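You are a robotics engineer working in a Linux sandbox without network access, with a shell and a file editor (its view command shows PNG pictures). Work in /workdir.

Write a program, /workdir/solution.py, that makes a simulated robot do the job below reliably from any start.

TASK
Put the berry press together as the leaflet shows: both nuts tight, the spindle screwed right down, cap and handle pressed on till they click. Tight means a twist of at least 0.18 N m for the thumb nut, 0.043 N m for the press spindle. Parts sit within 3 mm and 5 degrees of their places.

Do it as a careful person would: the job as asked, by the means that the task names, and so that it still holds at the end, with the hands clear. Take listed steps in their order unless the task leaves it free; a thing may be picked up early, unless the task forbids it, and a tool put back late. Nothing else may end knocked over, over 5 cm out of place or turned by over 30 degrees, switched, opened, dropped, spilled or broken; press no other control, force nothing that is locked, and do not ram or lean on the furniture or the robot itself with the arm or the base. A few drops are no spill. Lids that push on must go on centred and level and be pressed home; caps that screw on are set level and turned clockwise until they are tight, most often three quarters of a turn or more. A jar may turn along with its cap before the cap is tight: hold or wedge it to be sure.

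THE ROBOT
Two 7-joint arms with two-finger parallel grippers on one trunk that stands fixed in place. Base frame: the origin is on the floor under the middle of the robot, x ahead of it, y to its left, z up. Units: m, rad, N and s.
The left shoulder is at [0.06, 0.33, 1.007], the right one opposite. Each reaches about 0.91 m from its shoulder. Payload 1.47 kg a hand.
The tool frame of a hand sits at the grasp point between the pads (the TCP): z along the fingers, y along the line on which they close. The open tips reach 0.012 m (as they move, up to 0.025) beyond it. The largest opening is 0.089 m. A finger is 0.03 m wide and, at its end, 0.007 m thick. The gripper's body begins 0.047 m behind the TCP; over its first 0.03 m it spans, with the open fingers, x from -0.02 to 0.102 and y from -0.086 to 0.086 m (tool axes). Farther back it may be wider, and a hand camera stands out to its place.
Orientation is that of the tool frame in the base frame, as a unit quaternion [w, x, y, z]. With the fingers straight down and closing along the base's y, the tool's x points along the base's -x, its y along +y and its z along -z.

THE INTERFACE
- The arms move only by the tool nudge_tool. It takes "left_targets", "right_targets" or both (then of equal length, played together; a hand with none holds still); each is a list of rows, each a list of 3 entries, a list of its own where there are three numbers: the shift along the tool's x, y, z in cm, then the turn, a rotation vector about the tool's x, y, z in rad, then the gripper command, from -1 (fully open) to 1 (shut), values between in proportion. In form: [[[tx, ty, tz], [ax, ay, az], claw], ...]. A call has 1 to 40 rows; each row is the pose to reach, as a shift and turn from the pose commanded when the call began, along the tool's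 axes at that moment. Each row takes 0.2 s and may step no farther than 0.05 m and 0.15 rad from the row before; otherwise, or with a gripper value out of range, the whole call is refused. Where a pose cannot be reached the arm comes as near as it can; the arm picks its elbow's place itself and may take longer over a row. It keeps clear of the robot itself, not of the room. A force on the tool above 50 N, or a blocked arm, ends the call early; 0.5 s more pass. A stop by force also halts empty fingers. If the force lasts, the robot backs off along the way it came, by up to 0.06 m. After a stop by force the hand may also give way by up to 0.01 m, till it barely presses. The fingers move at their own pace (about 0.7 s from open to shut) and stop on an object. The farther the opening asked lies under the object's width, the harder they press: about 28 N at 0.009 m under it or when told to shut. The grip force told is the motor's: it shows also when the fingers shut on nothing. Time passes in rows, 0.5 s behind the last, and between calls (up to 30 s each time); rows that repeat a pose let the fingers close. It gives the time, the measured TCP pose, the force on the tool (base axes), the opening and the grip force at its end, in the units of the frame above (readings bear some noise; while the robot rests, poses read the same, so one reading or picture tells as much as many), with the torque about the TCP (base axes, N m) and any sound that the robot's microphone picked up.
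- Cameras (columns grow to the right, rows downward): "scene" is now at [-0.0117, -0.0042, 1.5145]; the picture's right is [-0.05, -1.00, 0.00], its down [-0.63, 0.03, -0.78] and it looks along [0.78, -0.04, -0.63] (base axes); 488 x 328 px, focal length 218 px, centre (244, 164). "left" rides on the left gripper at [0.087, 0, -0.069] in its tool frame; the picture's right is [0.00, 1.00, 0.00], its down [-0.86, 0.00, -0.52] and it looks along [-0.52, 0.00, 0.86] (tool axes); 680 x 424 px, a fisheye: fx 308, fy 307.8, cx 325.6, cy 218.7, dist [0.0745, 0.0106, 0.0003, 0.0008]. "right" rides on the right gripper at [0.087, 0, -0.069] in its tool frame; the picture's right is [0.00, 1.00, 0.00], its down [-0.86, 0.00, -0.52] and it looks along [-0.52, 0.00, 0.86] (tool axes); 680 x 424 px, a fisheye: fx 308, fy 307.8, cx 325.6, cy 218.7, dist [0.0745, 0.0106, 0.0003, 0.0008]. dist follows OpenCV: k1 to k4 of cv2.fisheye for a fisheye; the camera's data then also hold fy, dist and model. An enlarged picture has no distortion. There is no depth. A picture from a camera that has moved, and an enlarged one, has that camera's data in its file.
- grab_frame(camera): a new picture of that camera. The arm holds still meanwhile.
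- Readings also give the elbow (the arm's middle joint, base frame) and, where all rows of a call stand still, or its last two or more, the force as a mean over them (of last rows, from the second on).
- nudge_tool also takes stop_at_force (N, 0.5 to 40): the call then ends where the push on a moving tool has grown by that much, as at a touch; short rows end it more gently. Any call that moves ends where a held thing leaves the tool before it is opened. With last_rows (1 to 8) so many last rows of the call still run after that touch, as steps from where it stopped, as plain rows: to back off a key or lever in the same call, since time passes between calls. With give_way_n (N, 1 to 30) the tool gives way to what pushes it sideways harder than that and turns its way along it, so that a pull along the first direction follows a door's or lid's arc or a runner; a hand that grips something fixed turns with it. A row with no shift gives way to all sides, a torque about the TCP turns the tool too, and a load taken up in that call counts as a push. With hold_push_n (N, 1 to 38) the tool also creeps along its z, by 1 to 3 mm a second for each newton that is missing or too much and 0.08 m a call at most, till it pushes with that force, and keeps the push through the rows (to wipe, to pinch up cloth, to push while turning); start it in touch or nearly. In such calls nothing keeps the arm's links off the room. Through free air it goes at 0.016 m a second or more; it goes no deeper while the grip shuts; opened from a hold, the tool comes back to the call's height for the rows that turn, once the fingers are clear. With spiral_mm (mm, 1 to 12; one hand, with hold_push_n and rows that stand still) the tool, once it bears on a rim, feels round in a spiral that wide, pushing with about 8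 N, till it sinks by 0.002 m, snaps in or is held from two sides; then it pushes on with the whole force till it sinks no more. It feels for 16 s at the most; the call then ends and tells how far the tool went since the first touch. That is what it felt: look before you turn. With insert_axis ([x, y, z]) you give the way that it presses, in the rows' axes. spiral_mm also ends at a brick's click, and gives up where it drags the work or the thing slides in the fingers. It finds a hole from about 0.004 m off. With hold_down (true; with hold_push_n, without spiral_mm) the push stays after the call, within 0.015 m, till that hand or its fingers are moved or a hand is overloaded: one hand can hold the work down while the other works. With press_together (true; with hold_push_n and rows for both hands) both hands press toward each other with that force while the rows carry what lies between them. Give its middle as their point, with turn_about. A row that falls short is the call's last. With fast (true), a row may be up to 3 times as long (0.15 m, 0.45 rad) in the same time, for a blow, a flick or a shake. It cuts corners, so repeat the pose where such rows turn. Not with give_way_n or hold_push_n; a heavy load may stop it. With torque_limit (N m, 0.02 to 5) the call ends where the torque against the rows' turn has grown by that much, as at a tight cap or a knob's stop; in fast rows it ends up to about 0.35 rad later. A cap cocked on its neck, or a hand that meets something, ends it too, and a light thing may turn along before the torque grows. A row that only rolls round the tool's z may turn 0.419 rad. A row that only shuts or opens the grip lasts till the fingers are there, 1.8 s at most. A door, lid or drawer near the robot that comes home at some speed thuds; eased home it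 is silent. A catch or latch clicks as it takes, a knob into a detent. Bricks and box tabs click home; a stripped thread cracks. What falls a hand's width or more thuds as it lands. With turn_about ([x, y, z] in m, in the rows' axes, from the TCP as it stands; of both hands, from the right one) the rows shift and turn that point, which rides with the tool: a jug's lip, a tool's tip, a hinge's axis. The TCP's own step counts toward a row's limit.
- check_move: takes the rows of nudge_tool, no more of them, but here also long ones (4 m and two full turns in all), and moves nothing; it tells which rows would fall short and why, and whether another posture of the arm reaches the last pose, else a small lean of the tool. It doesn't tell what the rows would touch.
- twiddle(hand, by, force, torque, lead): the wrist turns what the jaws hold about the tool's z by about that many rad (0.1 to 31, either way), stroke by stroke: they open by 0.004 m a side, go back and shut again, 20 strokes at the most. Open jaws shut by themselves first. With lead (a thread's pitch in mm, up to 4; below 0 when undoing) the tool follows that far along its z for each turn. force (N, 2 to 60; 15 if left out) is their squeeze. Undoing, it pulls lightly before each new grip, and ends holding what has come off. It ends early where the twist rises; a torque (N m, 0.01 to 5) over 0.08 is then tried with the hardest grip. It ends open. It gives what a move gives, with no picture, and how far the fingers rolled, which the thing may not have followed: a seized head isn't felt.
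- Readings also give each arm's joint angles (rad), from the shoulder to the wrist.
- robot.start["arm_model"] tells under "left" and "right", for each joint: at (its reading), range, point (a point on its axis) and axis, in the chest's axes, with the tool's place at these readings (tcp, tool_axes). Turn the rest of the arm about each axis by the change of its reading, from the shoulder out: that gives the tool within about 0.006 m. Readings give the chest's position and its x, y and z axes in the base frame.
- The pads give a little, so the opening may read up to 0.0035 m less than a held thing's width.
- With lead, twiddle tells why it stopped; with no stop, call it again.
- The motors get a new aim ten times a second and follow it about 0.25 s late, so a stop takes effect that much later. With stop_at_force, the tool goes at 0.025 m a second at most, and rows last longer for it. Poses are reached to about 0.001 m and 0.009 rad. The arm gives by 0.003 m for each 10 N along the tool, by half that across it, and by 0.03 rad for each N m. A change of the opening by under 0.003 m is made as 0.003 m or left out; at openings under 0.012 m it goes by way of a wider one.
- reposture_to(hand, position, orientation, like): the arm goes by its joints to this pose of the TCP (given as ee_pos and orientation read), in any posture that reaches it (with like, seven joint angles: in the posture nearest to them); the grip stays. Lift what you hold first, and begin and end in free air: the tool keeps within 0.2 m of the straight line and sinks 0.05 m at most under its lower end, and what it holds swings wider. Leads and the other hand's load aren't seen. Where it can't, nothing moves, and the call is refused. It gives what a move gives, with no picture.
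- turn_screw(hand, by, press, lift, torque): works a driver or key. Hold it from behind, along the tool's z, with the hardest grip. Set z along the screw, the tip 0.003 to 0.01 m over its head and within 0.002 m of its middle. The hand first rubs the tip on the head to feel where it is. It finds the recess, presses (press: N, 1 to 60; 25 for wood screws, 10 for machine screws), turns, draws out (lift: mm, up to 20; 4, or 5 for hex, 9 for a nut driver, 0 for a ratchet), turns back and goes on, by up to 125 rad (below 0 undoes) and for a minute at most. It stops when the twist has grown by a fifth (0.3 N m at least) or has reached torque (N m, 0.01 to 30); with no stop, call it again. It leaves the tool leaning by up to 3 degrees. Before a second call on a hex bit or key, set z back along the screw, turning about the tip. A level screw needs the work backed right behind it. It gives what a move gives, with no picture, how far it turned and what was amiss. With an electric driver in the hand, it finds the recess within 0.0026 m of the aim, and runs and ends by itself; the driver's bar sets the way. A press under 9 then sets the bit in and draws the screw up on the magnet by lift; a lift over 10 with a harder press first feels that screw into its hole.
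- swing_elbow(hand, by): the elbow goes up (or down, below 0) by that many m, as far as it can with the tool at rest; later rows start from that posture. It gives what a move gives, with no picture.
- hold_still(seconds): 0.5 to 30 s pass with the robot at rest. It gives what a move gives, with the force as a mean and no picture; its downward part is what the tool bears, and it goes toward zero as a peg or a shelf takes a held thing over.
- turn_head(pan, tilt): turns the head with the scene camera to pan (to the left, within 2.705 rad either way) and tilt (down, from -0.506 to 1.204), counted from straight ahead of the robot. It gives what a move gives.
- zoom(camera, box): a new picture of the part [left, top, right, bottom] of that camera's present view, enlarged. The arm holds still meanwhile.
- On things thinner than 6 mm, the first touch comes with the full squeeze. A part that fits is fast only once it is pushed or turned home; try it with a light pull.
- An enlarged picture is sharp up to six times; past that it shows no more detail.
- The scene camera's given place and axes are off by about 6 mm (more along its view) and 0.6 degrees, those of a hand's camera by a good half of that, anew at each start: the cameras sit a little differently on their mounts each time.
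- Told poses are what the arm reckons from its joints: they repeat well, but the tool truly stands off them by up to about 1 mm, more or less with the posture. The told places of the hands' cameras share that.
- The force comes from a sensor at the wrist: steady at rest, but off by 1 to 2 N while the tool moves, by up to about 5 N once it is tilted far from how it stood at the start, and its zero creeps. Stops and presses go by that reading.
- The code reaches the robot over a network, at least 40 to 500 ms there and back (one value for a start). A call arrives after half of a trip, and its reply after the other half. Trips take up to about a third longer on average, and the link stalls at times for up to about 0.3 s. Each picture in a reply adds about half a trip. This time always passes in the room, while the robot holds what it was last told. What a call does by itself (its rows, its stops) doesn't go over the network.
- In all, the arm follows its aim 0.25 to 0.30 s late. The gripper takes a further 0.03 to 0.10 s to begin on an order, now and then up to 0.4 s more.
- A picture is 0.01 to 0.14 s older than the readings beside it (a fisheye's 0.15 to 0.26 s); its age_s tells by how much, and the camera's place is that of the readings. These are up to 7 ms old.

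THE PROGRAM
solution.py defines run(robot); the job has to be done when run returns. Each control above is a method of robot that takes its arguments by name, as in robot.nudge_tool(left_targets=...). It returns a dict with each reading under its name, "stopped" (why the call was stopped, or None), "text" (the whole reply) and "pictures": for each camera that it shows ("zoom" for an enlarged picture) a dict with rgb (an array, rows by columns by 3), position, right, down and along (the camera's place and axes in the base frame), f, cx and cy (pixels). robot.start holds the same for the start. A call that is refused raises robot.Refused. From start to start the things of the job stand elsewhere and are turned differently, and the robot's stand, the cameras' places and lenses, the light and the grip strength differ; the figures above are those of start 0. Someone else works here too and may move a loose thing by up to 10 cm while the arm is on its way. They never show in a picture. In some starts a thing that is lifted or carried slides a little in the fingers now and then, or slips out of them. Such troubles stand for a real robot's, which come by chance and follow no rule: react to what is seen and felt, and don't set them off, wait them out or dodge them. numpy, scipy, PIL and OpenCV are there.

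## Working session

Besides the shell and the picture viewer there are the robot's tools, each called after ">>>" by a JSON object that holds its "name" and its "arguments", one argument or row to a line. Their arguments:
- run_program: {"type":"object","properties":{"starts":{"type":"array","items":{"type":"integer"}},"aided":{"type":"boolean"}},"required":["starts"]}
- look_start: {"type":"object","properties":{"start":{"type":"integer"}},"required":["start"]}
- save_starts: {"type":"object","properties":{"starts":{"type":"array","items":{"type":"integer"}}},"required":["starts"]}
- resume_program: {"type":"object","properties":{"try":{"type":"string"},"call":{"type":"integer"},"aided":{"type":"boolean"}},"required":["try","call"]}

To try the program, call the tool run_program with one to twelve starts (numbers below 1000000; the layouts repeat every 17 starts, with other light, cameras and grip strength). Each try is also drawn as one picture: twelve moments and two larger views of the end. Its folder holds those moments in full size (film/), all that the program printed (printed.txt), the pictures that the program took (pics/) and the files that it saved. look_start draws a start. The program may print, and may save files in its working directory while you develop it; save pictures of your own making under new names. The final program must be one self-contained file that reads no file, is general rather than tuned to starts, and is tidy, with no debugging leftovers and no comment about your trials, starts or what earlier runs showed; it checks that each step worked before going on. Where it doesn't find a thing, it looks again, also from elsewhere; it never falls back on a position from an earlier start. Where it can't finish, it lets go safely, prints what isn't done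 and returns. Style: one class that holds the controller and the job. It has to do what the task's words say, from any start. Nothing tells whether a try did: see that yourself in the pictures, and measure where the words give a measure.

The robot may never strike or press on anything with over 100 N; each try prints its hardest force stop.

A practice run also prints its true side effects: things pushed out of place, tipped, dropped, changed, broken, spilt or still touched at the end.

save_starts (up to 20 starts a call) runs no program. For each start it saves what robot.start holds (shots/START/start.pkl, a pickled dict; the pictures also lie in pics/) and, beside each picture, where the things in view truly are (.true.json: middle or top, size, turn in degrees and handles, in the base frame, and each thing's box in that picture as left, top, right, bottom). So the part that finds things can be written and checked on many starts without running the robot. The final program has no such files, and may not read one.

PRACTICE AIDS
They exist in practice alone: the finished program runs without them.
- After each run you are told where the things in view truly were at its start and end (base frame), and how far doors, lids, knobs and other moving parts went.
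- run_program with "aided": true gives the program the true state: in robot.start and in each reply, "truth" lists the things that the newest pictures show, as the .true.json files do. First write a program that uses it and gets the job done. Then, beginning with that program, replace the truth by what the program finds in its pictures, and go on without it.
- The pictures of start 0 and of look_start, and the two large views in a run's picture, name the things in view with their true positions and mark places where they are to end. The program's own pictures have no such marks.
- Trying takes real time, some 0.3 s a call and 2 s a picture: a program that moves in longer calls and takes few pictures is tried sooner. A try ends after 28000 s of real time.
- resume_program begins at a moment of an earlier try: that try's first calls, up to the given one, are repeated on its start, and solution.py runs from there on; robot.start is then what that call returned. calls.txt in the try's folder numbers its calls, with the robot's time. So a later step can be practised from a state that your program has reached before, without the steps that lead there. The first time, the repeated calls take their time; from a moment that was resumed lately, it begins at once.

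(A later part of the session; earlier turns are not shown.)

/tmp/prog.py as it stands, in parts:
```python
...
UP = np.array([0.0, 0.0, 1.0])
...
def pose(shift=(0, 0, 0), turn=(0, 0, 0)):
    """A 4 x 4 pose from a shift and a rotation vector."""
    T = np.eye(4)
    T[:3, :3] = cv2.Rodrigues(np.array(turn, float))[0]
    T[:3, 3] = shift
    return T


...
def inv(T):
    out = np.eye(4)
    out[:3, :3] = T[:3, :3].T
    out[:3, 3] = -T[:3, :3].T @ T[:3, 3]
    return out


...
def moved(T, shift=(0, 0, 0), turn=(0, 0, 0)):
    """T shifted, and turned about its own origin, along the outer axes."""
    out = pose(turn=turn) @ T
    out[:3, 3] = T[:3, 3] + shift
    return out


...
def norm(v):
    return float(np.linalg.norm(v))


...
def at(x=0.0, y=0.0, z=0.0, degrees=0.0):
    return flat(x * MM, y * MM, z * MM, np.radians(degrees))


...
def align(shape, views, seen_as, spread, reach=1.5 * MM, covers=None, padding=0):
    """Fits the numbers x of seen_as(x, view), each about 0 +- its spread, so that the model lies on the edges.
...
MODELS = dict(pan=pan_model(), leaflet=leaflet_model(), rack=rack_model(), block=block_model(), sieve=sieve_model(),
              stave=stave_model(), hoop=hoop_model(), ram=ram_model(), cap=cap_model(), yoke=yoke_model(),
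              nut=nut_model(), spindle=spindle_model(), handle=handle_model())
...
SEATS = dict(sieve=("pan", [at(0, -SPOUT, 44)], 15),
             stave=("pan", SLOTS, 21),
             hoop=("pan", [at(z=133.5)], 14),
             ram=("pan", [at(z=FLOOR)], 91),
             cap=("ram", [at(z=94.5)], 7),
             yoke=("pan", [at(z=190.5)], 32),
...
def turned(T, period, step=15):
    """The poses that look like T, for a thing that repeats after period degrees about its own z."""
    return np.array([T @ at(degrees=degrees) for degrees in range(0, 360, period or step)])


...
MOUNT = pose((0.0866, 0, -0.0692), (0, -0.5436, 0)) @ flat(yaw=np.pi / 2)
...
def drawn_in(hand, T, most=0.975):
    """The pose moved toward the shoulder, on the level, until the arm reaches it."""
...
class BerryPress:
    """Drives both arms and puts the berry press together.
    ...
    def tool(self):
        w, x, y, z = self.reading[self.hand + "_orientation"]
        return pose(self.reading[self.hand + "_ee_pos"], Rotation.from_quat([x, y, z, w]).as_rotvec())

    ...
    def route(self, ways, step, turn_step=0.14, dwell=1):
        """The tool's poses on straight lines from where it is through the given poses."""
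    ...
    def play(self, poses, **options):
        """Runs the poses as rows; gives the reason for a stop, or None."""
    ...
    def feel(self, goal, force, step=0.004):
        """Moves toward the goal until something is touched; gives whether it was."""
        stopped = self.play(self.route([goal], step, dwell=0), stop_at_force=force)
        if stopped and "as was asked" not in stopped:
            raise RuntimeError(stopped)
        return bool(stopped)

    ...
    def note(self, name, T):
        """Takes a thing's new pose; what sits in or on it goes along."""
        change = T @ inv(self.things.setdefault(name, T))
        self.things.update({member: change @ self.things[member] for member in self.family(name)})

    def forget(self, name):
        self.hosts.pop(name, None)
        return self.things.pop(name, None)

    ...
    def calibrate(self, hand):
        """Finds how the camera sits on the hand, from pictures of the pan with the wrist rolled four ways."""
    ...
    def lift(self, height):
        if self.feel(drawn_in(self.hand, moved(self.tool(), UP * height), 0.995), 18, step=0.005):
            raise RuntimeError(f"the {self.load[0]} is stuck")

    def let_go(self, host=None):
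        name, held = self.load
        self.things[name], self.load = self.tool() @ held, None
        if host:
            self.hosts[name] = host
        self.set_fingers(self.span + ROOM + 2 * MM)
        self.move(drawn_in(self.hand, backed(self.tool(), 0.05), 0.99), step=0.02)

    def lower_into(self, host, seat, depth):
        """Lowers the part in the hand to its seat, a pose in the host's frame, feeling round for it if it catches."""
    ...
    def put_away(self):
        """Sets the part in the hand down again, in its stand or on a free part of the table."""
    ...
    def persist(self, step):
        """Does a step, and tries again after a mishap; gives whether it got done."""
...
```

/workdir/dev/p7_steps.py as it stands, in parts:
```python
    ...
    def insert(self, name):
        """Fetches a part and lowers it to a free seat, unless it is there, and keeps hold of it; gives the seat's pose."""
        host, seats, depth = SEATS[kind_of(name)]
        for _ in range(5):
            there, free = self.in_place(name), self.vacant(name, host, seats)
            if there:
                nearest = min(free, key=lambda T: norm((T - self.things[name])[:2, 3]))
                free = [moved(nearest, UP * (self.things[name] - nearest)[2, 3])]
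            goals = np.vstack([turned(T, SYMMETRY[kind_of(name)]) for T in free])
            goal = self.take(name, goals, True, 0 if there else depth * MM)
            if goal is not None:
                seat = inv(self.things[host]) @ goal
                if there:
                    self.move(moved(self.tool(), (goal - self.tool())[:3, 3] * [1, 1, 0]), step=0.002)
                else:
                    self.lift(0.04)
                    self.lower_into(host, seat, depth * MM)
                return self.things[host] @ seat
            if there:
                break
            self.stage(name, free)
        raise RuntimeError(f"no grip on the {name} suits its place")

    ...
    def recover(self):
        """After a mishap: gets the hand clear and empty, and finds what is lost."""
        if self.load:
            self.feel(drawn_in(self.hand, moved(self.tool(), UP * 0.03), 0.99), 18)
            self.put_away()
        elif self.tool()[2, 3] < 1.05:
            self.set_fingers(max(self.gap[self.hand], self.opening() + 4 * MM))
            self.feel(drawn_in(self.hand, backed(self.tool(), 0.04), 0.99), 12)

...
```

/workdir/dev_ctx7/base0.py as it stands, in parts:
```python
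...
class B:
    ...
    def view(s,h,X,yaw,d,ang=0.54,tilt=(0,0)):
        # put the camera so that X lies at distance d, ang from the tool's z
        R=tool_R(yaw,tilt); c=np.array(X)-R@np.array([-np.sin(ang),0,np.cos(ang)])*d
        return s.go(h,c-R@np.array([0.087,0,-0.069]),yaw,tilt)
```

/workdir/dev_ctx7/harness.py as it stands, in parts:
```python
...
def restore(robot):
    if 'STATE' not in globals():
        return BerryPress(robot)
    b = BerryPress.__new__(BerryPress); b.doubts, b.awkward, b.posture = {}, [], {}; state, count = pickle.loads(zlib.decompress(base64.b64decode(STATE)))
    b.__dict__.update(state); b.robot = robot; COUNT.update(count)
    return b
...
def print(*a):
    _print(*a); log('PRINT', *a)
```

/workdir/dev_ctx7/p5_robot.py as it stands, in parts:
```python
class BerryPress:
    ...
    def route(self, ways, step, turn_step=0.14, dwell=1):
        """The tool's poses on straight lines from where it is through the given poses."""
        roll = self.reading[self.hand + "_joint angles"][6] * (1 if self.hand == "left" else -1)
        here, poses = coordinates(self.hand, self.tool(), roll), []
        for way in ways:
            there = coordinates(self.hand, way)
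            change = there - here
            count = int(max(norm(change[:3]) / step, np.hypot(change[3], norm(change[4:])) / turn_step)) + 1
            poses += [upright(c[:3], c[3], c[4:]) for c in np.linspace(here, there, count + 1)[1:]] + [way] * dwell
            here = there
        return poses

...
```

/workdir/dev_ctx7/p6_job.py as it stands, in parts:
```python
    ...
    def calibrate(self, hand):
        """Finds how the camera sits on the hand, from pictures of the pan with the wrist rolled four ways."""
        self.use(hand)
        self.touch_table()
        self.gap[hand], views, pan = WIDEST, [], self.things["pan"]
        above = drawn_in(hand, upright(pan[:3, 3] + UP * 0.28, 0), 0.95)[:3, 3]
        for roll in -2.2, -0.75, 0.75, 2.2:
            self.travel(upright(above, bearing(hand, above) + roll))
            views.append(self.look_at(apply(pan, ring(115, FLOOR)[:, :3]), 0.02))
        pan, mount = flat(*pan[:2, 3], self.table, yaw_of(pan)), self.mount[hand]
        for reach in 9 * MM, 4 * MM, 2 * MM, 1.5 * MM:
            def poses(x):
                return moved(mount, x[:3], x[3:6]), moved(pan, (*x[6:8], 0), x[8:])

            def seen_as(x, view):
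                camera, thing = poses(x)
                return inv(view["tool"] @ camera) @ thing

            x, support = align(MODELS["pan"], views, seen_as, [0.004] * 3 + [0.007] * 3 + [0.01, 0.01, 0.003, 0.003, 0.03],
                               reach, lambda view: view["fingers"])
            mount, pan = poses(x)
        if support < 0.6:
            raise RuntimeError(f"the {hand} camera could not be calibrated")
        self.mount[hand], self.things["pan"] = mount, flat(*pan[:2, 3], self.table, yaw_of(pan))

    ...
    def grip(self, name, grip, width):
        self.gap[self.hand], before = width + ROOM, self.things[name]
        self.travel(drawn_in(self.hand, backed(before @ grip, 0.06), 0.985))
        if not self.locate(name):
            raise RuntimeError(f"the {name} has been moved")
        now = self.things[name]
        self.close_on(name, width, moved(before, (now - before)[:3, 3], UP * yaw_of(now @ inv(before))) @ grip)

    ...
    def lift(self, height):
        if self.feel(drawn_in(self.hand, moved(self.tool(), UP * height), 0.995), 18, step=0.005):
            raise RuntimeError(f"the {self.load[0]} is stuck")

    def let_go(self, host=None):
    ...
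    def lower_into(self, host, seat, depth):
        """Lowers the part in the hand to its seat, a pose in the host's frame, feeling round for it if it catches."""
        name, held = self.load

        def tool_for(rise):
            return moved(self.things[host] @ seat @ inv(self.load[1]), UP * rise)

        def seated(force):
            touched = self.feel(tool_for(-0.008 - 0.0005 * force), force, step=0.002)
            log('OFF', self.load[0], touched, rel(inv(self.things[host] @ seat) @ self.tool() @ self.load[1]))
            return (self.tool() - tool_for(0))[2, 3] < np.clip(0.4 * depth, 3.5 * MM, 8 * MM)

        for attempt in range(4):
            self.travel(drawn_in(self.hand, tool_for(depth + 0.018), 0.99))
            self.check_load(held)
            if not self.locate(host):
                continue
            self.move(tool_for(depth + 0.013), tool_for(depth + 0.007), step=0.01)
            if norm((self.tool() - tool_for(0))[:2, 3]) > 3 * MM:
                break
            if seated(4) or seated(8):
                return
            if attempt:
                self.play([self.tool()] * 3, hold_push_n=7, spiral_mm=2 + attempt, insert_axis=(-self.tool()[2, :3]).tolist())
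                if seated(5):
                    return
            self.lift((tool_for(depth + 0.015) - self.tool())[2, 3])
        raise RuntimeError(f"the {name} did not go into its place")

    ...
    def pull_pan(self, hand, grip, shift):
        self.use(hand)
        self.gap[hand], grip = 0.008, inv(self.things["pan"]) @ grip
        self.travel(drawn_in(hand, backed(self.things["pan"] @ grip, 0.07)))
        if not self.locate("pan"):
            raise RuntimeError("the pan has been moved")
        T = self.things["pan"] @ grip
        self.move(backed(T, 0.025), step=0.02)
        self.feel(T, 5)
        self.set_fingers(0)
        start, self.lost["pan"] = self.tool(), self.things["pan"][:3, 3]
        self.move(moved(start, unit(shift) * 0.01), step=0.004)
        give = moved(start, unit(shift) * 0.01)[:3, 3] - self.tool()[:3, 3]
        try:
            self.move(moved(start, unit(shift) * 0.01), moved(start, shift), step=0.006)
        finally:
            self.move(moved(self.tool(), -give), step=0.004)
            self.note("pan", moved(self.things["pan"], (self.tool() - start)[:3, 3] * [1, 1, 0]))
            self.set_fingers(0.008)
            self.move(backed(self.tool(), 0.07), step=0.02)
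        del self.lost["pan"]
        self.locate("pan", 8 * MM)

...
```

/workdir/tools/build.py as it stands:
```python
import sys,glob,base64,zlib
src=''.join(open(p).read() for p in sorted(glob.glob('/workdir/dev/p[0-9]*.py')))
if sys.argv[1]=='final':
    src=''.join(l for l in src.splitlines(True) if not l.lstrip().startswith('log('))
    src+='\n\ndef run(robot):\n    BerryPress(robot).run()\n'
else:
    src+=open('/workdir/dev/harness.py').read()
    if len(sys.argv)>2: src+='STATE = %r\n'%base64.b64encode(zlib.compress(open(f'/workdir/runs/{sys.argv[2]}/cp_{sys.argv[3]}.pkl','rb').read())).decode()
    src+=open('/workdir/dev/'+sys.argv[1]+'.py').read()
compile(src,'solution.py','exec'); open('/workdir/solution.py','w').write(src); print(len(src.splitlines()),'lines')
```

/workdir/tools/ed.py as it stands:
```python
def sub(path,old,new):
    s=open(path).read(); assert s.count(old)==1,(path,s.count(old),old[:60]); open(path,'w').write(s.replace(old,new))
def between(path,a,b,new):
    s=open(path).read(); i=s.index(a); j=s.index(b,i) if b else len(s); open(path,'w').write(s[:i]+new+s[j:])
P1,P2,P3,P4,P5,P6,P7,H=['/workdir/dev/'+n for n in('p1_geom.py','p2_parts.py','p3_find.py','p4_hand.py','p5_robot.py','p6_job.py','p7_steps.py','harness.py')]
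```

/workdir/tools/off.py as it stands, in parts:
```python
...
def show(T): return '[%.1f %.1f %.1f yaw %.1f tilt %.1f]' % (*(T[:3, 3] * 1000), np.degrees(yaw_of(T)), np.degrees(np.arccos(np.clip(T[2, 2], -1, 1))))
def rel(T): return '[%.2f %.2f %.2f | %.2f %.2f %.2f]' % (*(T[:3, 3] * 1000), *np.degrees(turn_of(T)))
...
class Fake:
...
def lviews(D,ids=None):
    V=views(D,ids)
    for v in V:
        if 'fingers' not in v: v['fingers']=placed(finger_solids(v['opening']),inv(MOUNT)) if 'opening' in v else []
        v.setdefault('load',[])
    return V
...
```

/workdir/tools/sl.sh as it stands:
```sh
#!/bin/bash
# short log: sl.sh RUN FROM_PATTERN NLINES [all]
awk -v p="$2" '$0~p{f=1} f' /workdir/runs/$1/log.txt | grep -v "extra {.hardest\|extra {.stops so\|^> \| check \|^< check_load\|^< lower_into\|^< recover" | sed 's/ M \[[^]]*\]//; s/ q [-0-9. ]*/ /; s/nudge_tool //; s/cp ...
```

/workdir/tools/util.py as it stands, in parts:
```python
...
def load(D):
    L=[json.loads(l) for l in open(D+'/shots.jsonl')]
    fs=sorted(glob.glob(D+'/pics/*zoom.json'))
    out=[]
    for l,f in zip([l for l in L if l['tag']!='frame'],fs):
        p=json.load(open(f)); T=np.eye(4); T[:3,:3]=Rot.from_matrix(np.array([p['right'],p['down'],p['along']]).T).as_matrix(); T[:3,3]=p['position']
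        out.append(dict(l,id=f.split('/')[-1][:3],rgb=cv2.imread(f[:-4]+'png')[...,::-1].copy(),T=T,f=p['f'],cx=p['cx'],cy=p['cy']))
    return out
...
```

```bash
cd /workdir; cat > tools/t1.py <<'E'
from ed import *
sub(P5,"np.hypot(change[3], norm(change[4:])) / turn_step)) + 1","(abs(change[3]) + norm(change[4:])) / turn_step)) + 1")
sub(P6,'''        """Finds how the camera sits on the hand, from pictures of the pan with the wrist rolled four ways."""
''','''        """Finds how the camera sits on the hand, from pictures of the pan with the wrist rolled four ways.

        Rolling tells nothing about the camera's own turn about the fingers, so that is left as it was built."""
''')
sub(P6,'''            x, support = align(MODELS["pan"], views, seen_as, [0.004] * 3 + [0.007] * 3 + [0.01, 0.01, 0.003, 0.003, 0.03],
                               reach, lambda view: view["fingers"])
''','''            spread = [0.004, 0.004, 0.004, 0.007, 0.007, 1e-5, 0.01, 0.01, 0.003, 0.003, 0.03]
            x, support = align(MODELS["pan"], views, seen_as, spread, reach, lambda view: view["fingers"])
''')
sub(P6,'''        if self.feel(drawn_in(self.hand, moved(self.tool(), UP * height), 0.995), 18, step=0.005):
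            raise RuntimeError(f"the {self.load[0]} is stuck")
''','''        """Raises the part in the hand. If it jams, the hand gives way sideways; if it stays jammed, it is let go."""
        goal, name = drawn_in(self.hand, moved(self.tool(), UP * height), 0.995), self.load[0]
        if self.feel(goal, 18, step=0.005) and self.play(self.route([goal], 0.002, dwell=0), give_way_n=1, stop_at_force=18):
            self.let_go()
            self.lost[name] = self.things[name][:3, 3]
            raise RuntimeError(f"the {name} is stuck")
''')
sub(P6,'''            if attempt:
''','''            if attempt and name != "yoke":      # circling would only cock the yoke on one of its two studs
''')
sub(P7,'''            self.feel(drawn_in(self.hand, moved(self.tool(), UP * 0.03), 0.99), 18)
            self.put_away()''','''            self.lift(0.04)
            self.put_away()''')
sub(P6,'the {name} has been moved','the {name} is not where it was seen')
sub(P6,'the pan has been moved','the pan is not where it was seen')
E
tools/py tools/t1.py; ls runs/025_start71 | grep cp_ | tr '\n' ' '; cat > dev/e14.py <<'E'
def run(robot):
    b = restore(robot); b.reading.update(robot.start); b.hand = 'right'; b.gap['right'] = 0; b.gap['left'] = 0
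    b.forget('yoke'); b.load = 'yoke', pose((0, 0, 0.0263), (np.pi, 0, 0)); b.span = 0.04
    b.note('pan', at(539.4, 82.7, 740, -100.4))
    try:
        b.lift(0.03); print('free', show(b.tool()), b.reading['text'][:300])
        b.lower_into('pan', inv(b.things['pan']) @ min(turned(b.things['pan'] @ SEATS['yoke'][1][0], 180), key=lambda T: norm(T - b.tool() @ b.load[1])), 0.032); print('in')
    except Exception as e:
        print(repr(e))
        print(b.persist(functools.partial(b.put_in, 'yoke')))
E
cat > tools/t2.py <<'E'
from off import *
for run in '025_start71','025_start74','021_start37':
  for hand in 'right','left':
    V=[v for v in lviews('/workdir/runs/'+run,list(range(0,20))) if v['camera']==hand and v['state']['top'] is not None and 'sieve' in v['state']['things'] and np.allclose(v['state']['mount'][hand],MOUNT)][-4:]
    b=BerryPress(Fake(0)); b.__dict__.update(V[-1]['state']); it=iter(V); b.use=b.travel=lambda *a:None; b.touch_table=lambda:None; b.look_at=lambda *a:next(it)
    b.calibrate(hand); print(run,hand,show(b.things['pan']),rel(moved(b.mount[hand]@inv(moved(MOUNT,-MOUNT[:3,3])),-MOUNT[:3,3])))
E
tools/py tools/t2.py; python3 tools/build.py e14 025_start71 253; sed -n 276,279p runs/025_start71/calls.txt | cut -c1-140
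```

```text
cp_105.pkl cp_120.pkl cp_135.pkl cp_150.pkl cp_165.pkl cp_180.pkl cp_195.pkl cp_210.pkl cp_227.pkl cp_253.pkl cp_317.pkl cp_338.pkl cp_35.pkl cp_372.pkl cp_441.pkl cp_469.pkl cp_59.pkl cp_75.pkl cp_90.pkl 025_start71 right [582.3 89.5 739.9 yaw -97.8 tilt 0.0] [1.17 -1.70 -1.17 | -0.13 -0.20 -0.00]
025_start71 left [581.6 88.6 740.1 yaw -98.0 tilt 0.0] [-2.01 3.02 6.93 | 0.36 -0.29 -0.00]
025_start74 right [545.8 -20.5 739.7 yaw 1.9 tilt 0.0] [0.64 -5.41 4.24 | -0.05 -0.21 -0.00]
025_start74 left [546.7 -19.8 739.9 yaw 2.0 tilt 0.0] [3.17 2.32 -6.09 | 0.10 -0.18 -0.00]
021_start37 right [581.6 88.9 739.2 yaw -98.2 tilt 0.0] [-0.88 0.54 3.91 | 0.12 -0.25 0.00]
021_start37 left [582.1 89.2 739.8 yaw -97.9 tilt 0.0] [0.17 0.06 1.66 | -0.04 -0.07 -0.00]
2075 lines
276 562.2 s nudge_tool
277 563.7 s nudge_tool
278 565.5 s nudge_tool
279 567.5 s nudge_tool
```

>>> {"name": "resume_program", "arguments": {
  "try": "025_start71",
  "call": 277
}}

```text
start 71: the program ran to its end; ended at 630 s after 16 calls; force stops 0; side effects: none; picture: runs/026_start71/film.png
truly, at the start (base frame, m): press pan middle [0.569, 0.091, 0.851], turned -98.0 degrees; spout sieve middle [0.722, 0.126, 0.76], turned 44.0 degrees; oak stave middle [0.632, 0.427, 0.793], turned -92.0 degrees; oak stave middle [0.63, 0.375, 0.793], turned -92.0 degrees; oak stave middle [0.628, 0.323, 0.793], turned -92.0 degrees; oak stave middle [0.626, 0.272, 0.793], turned -92.0 degrees; oak stave middle [0.692, 0.425, 0.793], turned -92.0 degrees; oak stave middle [0.69, 0.373, 0.793], turned -92.0 degrees; oak stave middle [0.688, 0.321, 0.793], turned -92.0 degrees; oak stave middle [0.686, 0.269, 0.793], turned -92.0 degrees; basket hoop middle [0.452, 0.333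, 0.754], turned 8.0 degrees; press ram middle [0.516, 0.517, 0.791], turned -104.0 degrees; press yoke middle [0.745, -0.287, 0.753], turned -69.0 degrees; thrust cap middle [0.396, -0.03, 0.746], turned -15.0 degrees; thumb nut middle [0.594, -0.198, 0.748], turned -91.0 degrees; thumb nut middle [0.625, -0.299, 0.748], turned -148.0 degrees
truly, at the end (base frame, m): press pan middle [0.526, 0.085, 0.851], turned -99.0 degrees; spout sieve middle [0.441, 0.098, 0.804], turned 20.0 degrees; oak stave middle [0.552, 0.029, 0.839], turned -167.0 degrees; oak stave middle [0.526, 0.136, 0.839], turned -166.0 degrees; oak stave middle [0.511, 0.036, 0.839], turned 149.0 degrees; oak stave middle [0.568, 0.13, 0.839], turned -31.0 degrees; oak stave middle [0.486, 0.07, 0.839], turned -76.0 degrees; oak stave middle [0.493, 0.111, 0.839], turned 59.0 degrees; oak stave middle [0.593, 0.095, 0.839], turned 104.0 degrees; oak stave middle [0.586, 0.054, 0.839], turned 59.0 degrees; basket hoop middle [0.539, 0.083, 0.887], turned -15.0 degrees; press ram middle [0.538, 0.082, 0.863], turned -143.0 degrees; press yoke middle [0.54, 0.083, 0.943], turned 81.0 degrees; thrust cap middle [0.538, 0.082, 0.912], turned 6.0 degrees; thumb nut middle [0.594, -0.198, 0.748], turned -91.0 degrees; thumb nut middle [0.625, -0.299, 0.748], turned -148.0 degrees
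free [539.2 84.8 994.3 yaw -106.3 tilt 179.4] t: 569.0
left_ee_pos: [0.4205, 0.4619, 1.0968]
left_orientation: [0.0, 1.0, 0.001, -0.001]
left_ft_force: [0.1, 1.1, 0.5]
left_torque: [-0.17, 0.01, 0.01]
left_opening: 0.0
left_grip_force: 22.5
left_joint angles: [0.101, -0.342, -0.367, 1.986, -0.12, 1.478, -0.234]
left_elbow: [0.0101, 0.354, 1.298
RuntimeError('the yoke slipped out of the fingers')
True
```

```bash
cd /workdir; tools/sl.sh 026_start71 "." 40 all | grep -v "picture\|^    load\|^$\|^< take\|FAILED\|^left_\|^right_" | cut -c1-220 | head -24; ls runs/026_start71/pics | tail -8
```

```text
  #254 t=565 right n=6 {'sf': 18} pos [536.0, 83.9, 980.2] F [-3.4, -2.2, -3.9] op 40.0 STOP row 5 (right hand): asked
  #255 t=569 right n=14 {'give_way_n': 1, 'sf': 18} pos [539.2, 84.8, 994.3] F [0.3, -2.0, -20.5] op 40.0 
PRINT free [539.2 84.8 994.3 yaw -106.3 tilt 179.4] t: 569.0
  #256 t=570 right n=2  pos [539.8, 85.3, 1022.2] F [0.0, 0.2, 0.7] op 0.0 STOP row 2 (right hand): the held thing left the tool
PRINT RuntimeError('the yoke slipped out of the fingers')
  #257 t=574 right n=14  pos [419.9, -462.1, 1097.7] F [0.2, 0.4, -0.1] op 0.0 
  #258 t=579 left n=20  pos [476.6, 35.3, 1082.8] F [0.1, 1.0, 0.6] op 88.8 
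  #260 t=583 left n=16  pos [594.1, 58.1, 1083.1] F [0.2, 0.9, 0.6] op 88.8 
  #262 t=587 left n=16  pos [542.3, 165.1, 1082.9] F [0.3, 0.9, 0.7] op 88.8 
    find part yoke 0.161 pan [538.7 82.3 930.2 yaw -98.6 tilt 1.3] free 0.161
  #264 t=620 left n=31  pos [539.0, 87.9, 1162.7] F [0.3, 0.8, 0.4] op 88.8 
  #266 t=625 left n=17  pos [540.2, 88.5, 1162.8] F [0.1, 0.8, 0.4] op 88.8 
  #268 t=630 left n=17  pos [538.8, 89.3, 1162.1] F [0.1, 0.6, 0.6] op 88.8 
    find part yoke 0.334 pan [538.7 82.8 930.4 yaw -98.7 tilt 0.9] free 0.240
< look_for  yoke [538.7 82.8 930.4 yaw -98.7 tilt 0.9] d 
PRINT True
330_zoom.json
330_zoom.png
333_zoom.json
333_zoom.png
335_zoom.json
335_zoom.png
337_zoom.json
337_zoom.png
```

```bash
cd /workdir; cat > tools/t1.py <<'E'
from ed import *
sub(P6,'''        """Raises the part in the hand. If it jams, the hand gives way sideways; if it stays jammed, it is let go."""
        goal, name = drawn_in(self.hand, moved(self.tool(), UP * height), 0.995), self.load[0]
        if self.feel(goal, 18, step=0.005) and self.play(self.route([goal], 0.002, dwell=0), give_way_n=1, stop_at_force=18):
''','''        """Raises the part in the hand; one that jams is let go rather than forced."""
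        name = self.load[0]
        if self.feel(drawn_in(self.hand, moved(self.tool(), UP * height), 0.995), 18, step=0.005):
''')
E
tools/py tools/t1.py; python3 tools/build.py e11 && timeout 500 tools/py tools/dry.py 3 12; for s in 68 71 75; do grep -h -B1 "^< .*FAILED RuntimeError('the .* slipped" runs/025_start$s/log.txt | grep "#" | cut -c1-90; done; python3 - <<'E'
import re
for i,l in enumerate(open('/workdir/solution.py')):
    if len(l)>126 and i<1990: print(i+1,len(l)-1,end='; ')
E
```

```text
2080 lines
3 t29 short 0 pull r [-39.  -8.] sieve:l0 hoop:l10 ram:l0 cap:l0 yoke:r0 nut1:r0 nut2:r0 nut2:l0 spindle:l3 spindle:r3 spindle:r33 spindle:l0 handle:r0
12 t9 short 0 pull l [-119.   53.] sieve:r0 TIGHT1@24/28 s2:l20 s1:l20 hoop:l10 ram:l0 cap:r0 yoke:r0 nut1:r0 nut2:r0 nut2:l0 spindle:r0 handle:r0
  #353 t=904 nudge_tool right n=3  pos [475.0, -198.7, 781.2] F [0.0, -0.4, 1.2] M [0.05, 
  #417 t=1254 nudge_tool right n=6  pos [556.3, -248.4, 801.3] F [0.6, 0.4, 0.0] M [-0.01,
  #280 t=571 nudge_tool right n=13  pos [644.7, -41.2, 1001.8] F [0.6, 0.1, -0.4] M [-0.01
  #319 t=957 nudge_tool right n=21  pos [491.3, -324.6, 946.4] F [-1.1, -0.1, 0.1] M [0.01
327 126; 333 126; 491 128; 494 126; 548 135; 569 132; 656 127; 672 127; 740 133; 852 135; 911 128; 1162 126; 1376 130; 1503 132; 1593 126; 1648 129; 1713 129; 1722 126; 1772 126; 1955 134; 
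```

View /workdir/runs/025_start75/film.png

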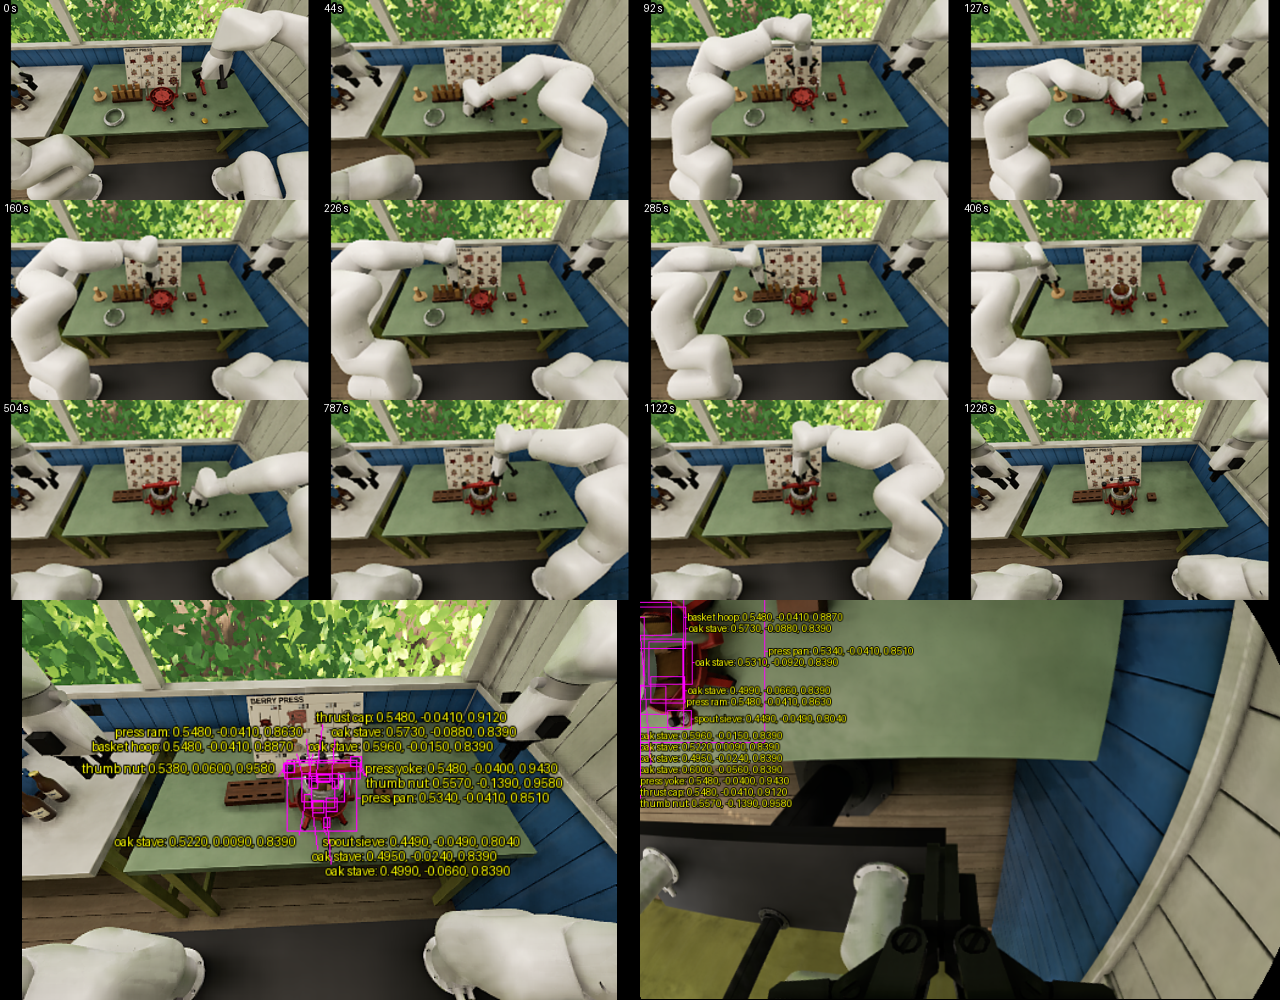

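```bash
cd /workdir; sed -n 28,76p dev/p1_geom.py; cat dev/p3_find.py
```

```text
def inv(T):
    out = np.eye(4)
    out[:3, :3] = T[:3, :3].T
    out[:3, 3] = -T[:3, :3].T @ T[:3, 3]
    return out


def apply(T, points):
    return np.asarray(points, float) @ T[:3, :3].T + T[:3, 3]


def moved(T, shift=(0, 0, 0), turn=(0, 0, 0)):
    """T shifted, and turned about its own origin, along the outer axes."""
    out = pose(turn=turn) @ T
    out[:3, 3] = T[:3, 3] + shift
    return out


def turn_of(T):
    return Rotation.from_matrix(T[:3, :3]).as_rotvec()


def yaw_of(T):
    return float(np.arctan2(T[1, 0] - T[0, 1], T[0, 0] + T[1, 1]))


def norm(v):
    return float(np.linalg.norm(v))


def unit(v):
    v = np.asarray(v, float)
    return v / np.maximum(np.linalg.norm(v, axis=-1, keepdims=True), 1e-12)


def heading(angle):
    return np.array([np.cos(angle), np.sin(angle), 0.0])


def wrap(angle, period=2 * np.pi):
    return (angle + period / 2) % period - period / 2


def swing(a, b):
    """The least rotation vector that takes direction a to direction b."""
    axis = np.cross(a, b)
    return unit(axis) * np.arctan2(norm(axis), np.dot(a, b))



# ---------------------------------------------------------------- finding things by their colours

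def skin(solids, spacing):
    """Points on the outer faces of solids: position, normal and the number of the solid."""
    def steps(half):
        return np.linspace(-half, half, int(np.ceil(2 * half / spacing)) + 1)

    def circle(radius, z, outward, upward):
        out = np.array([heading(a) for a in np.linspace(0, 2 * np.pi, int(6.3 * radius / spacing) + 4, endpoint=False)])
        return np.hstack([out * radius + UP * z, out * outward + UP * upward])

    found = []
    for number, solid in enumerate(solids):
        half, faces = solid["half"], []
        if "radius" in solid:
            outer, inner = solid["radius"], solid["bore"]
            faces += [circle(outer, z, 1, 0) for z in steps(half[2])]
            faces += [circle((outer + inner) / 2 + r, side * half[2], 0, side)
                      for r in steps((outer - inner) / 2) for side in (1, -1)]
        else:
            for axis, side in itertools.product(range(3), (1, -1)):
                grid = np.array(list(itertools.product(*[[side * half[k]] if k == axis else steps(half[k]) for k in range(3)])))
                faces.append(np.hstack([grid, np.tile(side * EYE[axis, :3], (len(grid), 1))]))
        faces = np.vstack(faces)
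        found.append(np.c_[apply(solid["T"], faces[:, :3]), faces[:, 3:] @ solid["T"][:3, :3].T, np.full(len(faces), number)])
    found = np.vstack(found)
    return found[distance(found[:, :3] + 0.5 * MM * found[:, 3:6], solids) > 0.2 * MM]


def lowest(solid):
    down, half = np.abs(solid["T"][2, :3]), solid["half"]
    return solid["T"][2, 3] - (np.hypot(*down[:2]) * half[0] + down[2] * half[2] if "radius" in solid else down @ half)


def resting(kind, T, height):
    """T raised or lowered until the thing touches a level top at that height."""
    solids = MODELS[kind].get("bulk", MODELS[kind]["solids"])
    return moved(T, UP * (height - min(lowest(solid) for solid in placed(solids, T))))


@functools.cache
def surface(kind):
    solids = MODELS[kind]["solids"]
    size = max(norm(solid["T"][:3, 3]) + norm(solid["half"]) for solid in solids)
    points = skin(solids, float(np.clip(size / 25, 2.5 * MM, 10 * MM)))
    return points[np.random.default_rng(0).permutation(len(points))]


# Ranges of the three tones, each counted from the table's.
GREY = 0.34
PAINTS = dict(table=((-0.15, 0.12), (-0.3, 0.3), (-1.5, 9)), red=((0.68, 9), (0.4, 9), (-9, 9)),
              walnut=((0.26, 0.62), (0.32, 1.0), (-3, -0.2)), oak=((0.04, 0.32), (0.2, 1.3), (-1.8, 9)),
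              brass=((-1.2, -0.08), (0.45, 9), (-1.5, 9)), steel=((0.12, 0.56), (-0.35, 0.21), (-1.1, 9)),
              black=((0.11, 0.56), (-0.35, 0.25), (-9, -0.5)), paper=((0.2, 0.52), (-0.2, 0.32), (-0.45, 9)))


def tones(view):
    """Each pixel's lack of green, its warmth and its brightness, on log scales."""
    red, green, blue = np.moveaxis(np.log(view["soft"] + 8), -1, 0)
    return np.stack([red + blue - 2 * green, red - blue, green], -1)


def table_tone(views):
    """The median tone of what is green in the middle of these pictures."""
    every = np.vstack([tones(view)[200:560:4, ::4].reshape(-1, 3) for view in views])
    green = (every[:, 0] < -0.25) & (every[:, 0] + every[:, 1] < 0.06) & (every[:, 2] > 3.8)
    if not green.any():
        raise RuntimeError("the table was not seen")
    return np.median(every[green], axis=0)


def paint_maps(view, table):
    """How well each pixel fits each paint, from 0 to 1; the sheen that greys the table in places is taken out."""
    tone = tones(view) - table
    bare = (np.abs(tone[..., :2]) < [0.08, 0.15]).all(-1)
    if bare.mean() > 0.1:
        tone[..., 2] -= np.median(tone[bare, 2])
    green = ((np.abs(tone - [0.06, 0, 0]) < [0.17, 0.3, 0.8]).all(-1) + 1e-3).astype(np.float32)
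    sheen = np.divide(*(cv2.GaussianBlur(image, (0, 0), 0.08 * view["f"]) for image in (tone[..., 0].clip(-0.1, 0.23) * green, green)))
    tone[..., 0] -= sheen * np.clip((GREY - tone[..., 0]) / (GREY - sheen), 0, 1)
    maps = {}
    for paint, ranges in PAINTS.items():
        low, high = np.array(ranges, np.float32).T
        maps[paint] = np.clip(0.5 + np.minimum(tone - low, high - tone) / [0.08, 0.1, 0.3], 0, 1).min(-1).astype(np.float32)
    return maps


def in_sight(view, solid):
    centre, size = solid["T"][:3, 3], norm(solid["half"])
    if centre[2] < size + 0.01:
        return centre[2] > -size and norm(centre) < 3 * size + 0.05
    half = np.array(view["rgb"].shape[1::-1]) / 2
    return (np.abs(project(view, centre) - half) < half + 2 * size * view["f"] / (centre[2] - size)).all()


def blank(view, solids):
    """Marks the pixels that solids (in the camera's frame) explain."""
    for solid in solids:
        if "radius" in solid:
            corners = [heading(a) * solid["radius"] + UP * z * solid["half"][2] for a in np.arange(16) * np.pi / 8 for z in (1, -1)]
        else:
            corners = np.array(list(itertools.product((1, -1), repeat=3))) * solid["half"]
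        corners = apply(solid["T"], corners)
        if corners[:, 2].max() > 0.03:
            hull = cv2.convexHull(np.clip(project(view, corners), -2e4, 2e4).astype(np.int32))
            cv2.fillConvexPoly(view["free"], hull, 0)
            cv2.polylines(view["free"], [hull], True, 0, 4)


@functools.cache
def template(kind, eye):
    """What the eye (in the thing's frame) sees: points on the thing, their paints, and points just beside it."""
    solids, points, eye = MODELS[kind]["solids"], surface(kind)[:1200], np.array(eye)
    paints = np.array([solid["paint"] or "" for solid in solids])[points[:, 6].astype(int)]
    facing = (points[:, 3:6] * unit(eye - points[:, :3])).sum(1)
    front = np.flatnonzero((facing > 0.4) & (paints != ""))[:150]
    front = front[~hidden(points[front, :3], eye, solids)]
    beside = points[:, :3] + 5 * MM * unit(points[:, 3:6] - 0.9 * facing[:, None] * unit(eye - points[:, :3]))
    beside = beside[~hidden(2 * beside - eye, eye, solids, -2.5 * MM)][:70]
    return points[front, :3] - 0.7 * MM * points[front, 3:6], paints[front], beside


def likeness(kind, view, T, shifts=np.zeros((1, 3))):
    """How well the colours fit the thing at T plus each shift, from 0 to 1."""
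    seen_as = inv(view["T"]) @ T
    inside, paints, beside = template(kind, tuple(np.round(inv(seen_as)[:3, 3] / 0.06) * 0.06))
    if not len(inside) or not len(beside):
        return np.zeros(len(shifts))

    def read(points, image):
        where = project(view, apply(seen_as, points)[None] + (shifts @ view["T"][:3, :3])[:, None]).astype(np.float32)
        free = cv2.remap(view["free"], where, None, cv2.INTER_NEAREST)
        return (cv2.remap(image, where, None, cv2.INTER_LINEAR) * free + 0.4 * (1 - free)).mean(1)

    names, counts = np.unique(paints, return_counts=True)
    weights = np.sqrt(counts) / np.sqrt(counts).sum()
    body = sum(weight * read(inside[paints == name], view["maps"][name]) for name, weight in zip(names, weights))
    other = sum(weight * read(beside, view["maps"][name]) for name, weight in zip(names, weights))
    return body * (0.7 * (1 - other) + 0.3 * read(beside, view["maps"]["table"]))


def guesses(kind, rest, period, view, table):
    """Likely poses of a thing that lies on the table that way, the best first."""
    rest = resting(kind, rest, table)
    points = apply(rest, surface(kind)[:, :3])
    middle = (points.max(0) + points.min(0)) / 2
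    rest, size = moved(rest, -middle * [1, 1, 0]), np.linalg.norm((points - middle)[:, :2], axis=1).max()
    step = max(2.5 * MM, size / 12)
    spots = np.mgrid[0.25:1.15:step, -0.85:0.85:step].reshape(2, -1).T
    seen = apply(inv(view["T"]), np.c_[spots, np.full(len(spots), middle[2])])
    pixels = project(view, seen).astype(int)
    keep = (pixels >= 0).all(1) & (pixels < view["free"].shape[::-1]).all(1)
    if not keep.any():
        return []
    spots, pixels, window = spots[keep], pixels[keep], int(2 * size * view["f"] / np.median(seen[keep, 2])) + 1

    def share(image, width):
        return cv2.blur(image, (width, width))[pixels[:, 1], pixels[:, 0]]

    keep = share(np.maximum(view["maps"]["table"], 1 - view["free"]), 2 * window) > 0.25
    painted = [(view["maps"][paint] > 0.7) * view["free"] for paint in {s["paint"] for s in MODELS[kind]["solids"]} - {None}]
    for image in painted:
        keep &= share(image, window) > 0.004
    spots = spots[keep & (share(np.max(painted, axis=0), window // 3 + 1 if kind != "hoop" else window) > 0.08)]
    tile = max(2 * size, 0.08)
    cells, found = np.round(spots / tile) * tile, []
    for cell in np.unique(cells, axis=0):
        shifts = np.pad(spots[(cells == cell).all(1)] - cell, ((0, 0), (0, 1)))
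        for yaw in np.radians(np.linspace(0, period, int(np.radians(period) * size / (2 * step)) + 1, endpoint=False)):
            T = flat(*cell, 0, yaw) @ rest
            scores = likeness(kind, view, T, shifts)
            found.append((scores.max(), moved(T, shifts[scores.argmax()])))
    return sorted(found, key=lambda guess: -guess[0])


# ---------------------------------------------------------------- finding a part that may lie anyhow

COARSE = 3  # pixels to a cell of the maps below


def rays(view, cells):
    """The directions through some cells (column, row) of a view, in the camera's frame, to a depth of 1."""
    return np.pad(((cells + 0.5) * COARSE - 0.5 - view["centre"]) / view["f"], ((0, 0), (0, 1)), constant_values=1)


def weigh(view, solids, paints, inside_top):
    """Maps how deep the known solids lie in a view, and how much each cell speaks for or against a new thing of each paint."""
    height, width = np.array(view["rgb"].shape[:2]) // COARSE
    maps = {paint: cv2.resize(image[:height * COARSE, :width * COARSE], (width, height), interpolation=cv2.INTER_AREA)
            for paint, image in view["maps"].items()}
    ways = rays(view, np.mgrid[:height, :width][::-1].reshape(2, -1).T)
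    depth, expected = np.ones(len(ways)), np.full(len(ways), None)
    for solid in solids:
        centre = solid["T"][:3, 3]
        near = np.flatnonzero(centre @ centre - (ways @ centre) ** 2 / (ways ** 2).sum(1) < norm(solid["half"]) ** 2)
        reached = entry(np.zeros((len(near), 3)), ways[near], solid, 0)
        nearer = reached < depth[near]
        depth[near[nearer]], expected[near[nearer]] = reached[nearer], solid["paint"]
    telling = (inside_top(apply(view["T"], ways * depth[:, None])) > 0.005) & (depth > 0.15) & (expected != "paper")
    telling = ndimage.binary_erosion(telling.reshape(height, width), iterations=2)
    view["depth"], expected = depth.reshape(height, width), expected.reshape(height, width)
    usual = np.max([maps[paint] * ndimage.binary_dilation(expected == paint, iterations=2) for paint in maps], axis=0)
    view["evidence"] = telling * np.array([maps[paint] * (1 - usual) - 0.6 * (1 - maps[paint]) * np.maximum(usual, maps["red"])
                                           for paint in paints])


def paints_of(kind):
    return sorted({solid["paint"] for solid in MODELS[kind]["solids"]})


def votes(view, seen, layers):
    """The evidence at points that are given in the camera's frame; none where a known solid hides them."""
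    cells = np.clip((project(view, seen) + 0.5) // COARSE, 0, np.array(view["depth"].shape[::-1]) - 1).astype(int)
    shown = seen[..., 2] < view["depth"][cells[..., 1], cells[..., 0]] + 2 * MM
    return view["evidence"][layers, cells[..., 1], cells[..., 0]] * shown


def layers_of(kind, points):
    return np.array([paints_of(kind).index(solid["paint"]) for solid in MODELS[kind]["solids"]])[points[:, 6].astype(int)]


def evidence(kind, views, turns, places, count=80):
    """How much the weighed views speak for the part in each of some poses; 1 where all of it shows as something new."""
    points, total = surface(kind)[:count], 0
    for view in views:
        axes = (view["T"][:3, :3].T @ turns).swapaxes(1, 2)
        seen = (points[:, :3] - MM * points[:, 3:6]) @ axes + apply(inv(view["T"]), places)[:, None]
        facing = np.maximum(-(points[:, 3:6] @ axes * unit(seen)).sum(-1), 0)
        total = total + 4 * (votes(view, seen, layers_of(kind, points)) * facing).mean(1)
    return total / len(views)


def seeds(kind, views, rng, count=12000):
    """Random poses (turns and places) that put a point of the part where the views agree on something new."""
    def drawn(weights, number):
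        return rng.choice(len(weights), number, p=weights / weights.sum())

    spots = []
    for view in views:
        rows, columns = np.divmod(drawn(view["evidence"].max(0).clip(1e-3).ravel() ** 2, 3 * count), view["depth"].shape[1])
        depths = view["depth"][rows, columns] - 0.18 * rng.random(len(rows)) ** 2
        spots.append(apply(view["T"], rays(view, np.c_[columns, rows]) * depths[:, None]))
    spots = np.vstack(spots)
    points = rng.choice(surface(kind), len(spots))
    agreed = sum(votes(view, apply(inv(view["T"]), spots), layers_of(kind, points)) for view in views)
    chosen = drawn(agreed.clip(1e-3) ** 4, count)
    rests = np.array([rest[:3, :3] for rest, _ in RESTS[kind]])
    level = Rotation.from_rotvec(UP * rng.uniform(0, 2 * np.pi, (count, 1))).as_matrix() @ rng.choice(rests, count)
    turns = np.where(rng.random((count, 1, 1)) < 0.5, level, Rotation.from_quat(rng.normal(size=(count, 4))).as_matrix())
    return turns, spots[chosen] - (turns @ points[chosen, :3, None])[..., 0]


def hunt(kind, views, rng):
    """Likely poses of a part, the best first: many random ones climb toward the evidence, and the poorer drop out."""
    points, (turns, places) = surface(kind)[:, :3], seeds(kind, views, rng)
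    middle, size = points.mean(0), np.linalg.norm(points - points.mean(0), axis=1).max()
    scores = evidence(kind, views, turns, places)
    for number, share in zip(np.geomspace(1200, 100, 40).astype(int), np.geomspace(0.4, 0.03, 40)):
        keep = np.argsort(-scores)[:number]
        turns, places, scores = turns[keep], places[keep], scores[keep]
        for _ in range(2400 // (number + 400)):
            reach = share * rng.random((number, 1))
            tried = Rotation.from_rotvec(1.6 * reach * rng.normal(size=(number, 3))).as_matrix() @ turns
            shifted = places + (turns - tried) @ middle + 0.6 * size * reach * rng.normal(size=(number, 3))
            rated = evidence(kind, views, tried, shifted)
            better = rated > scores
            turns[better], places[better], scores[better] = tried[better], shifted[better], rated[better]
    found = []
    for index in np.argsort(-scores):
        T = pose(places[index], Rotation.from_matrix(turns[index]).as_rotvec())
        if all(distance(apply(inv(other) @ T, points[:60]), MODELS[kind]["solids"]).clip(0).mean() > 0.04 * size for other in found):
            found.append(T)
    return found


def turned_about_middle(kind, T, turn):
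    out, middle = moved(T, turn=turn), surface(kind)[:, :3].mean(0)
    return moved(out, apply(T, middle) - apply(out, middle))


def jolted(kind, T, rng):
    """A pose near T, or T turned far about one of its own axes."""
    turn = rng.normal(size=3) * rng.choice([0.05, 0.15, 0.4])
    if rng.random() < 0.4:
        turn = T[:3, rng.integers(3)] * rng.choice([np.pi, rng.normal()])
    return moved(turned_about_middle(kind, T, turn), rng.normal(size=3) * 1.5 * MM)


def settled(kind, T, rest, table):
    """The pose near T in which a part lies on the table that way."""
    turns = [swing(option[:3, :3] @ rest[2, :3], UP) for option in turned(T, SYMMETRY[kind], 2)]
    index = np.argmin([norm(turn) for turn in turns])
    return resting(kind, turned_about_middle(kind, turned(T, SYMMETRY[kind], 2)[index], turns[index]), table)
```

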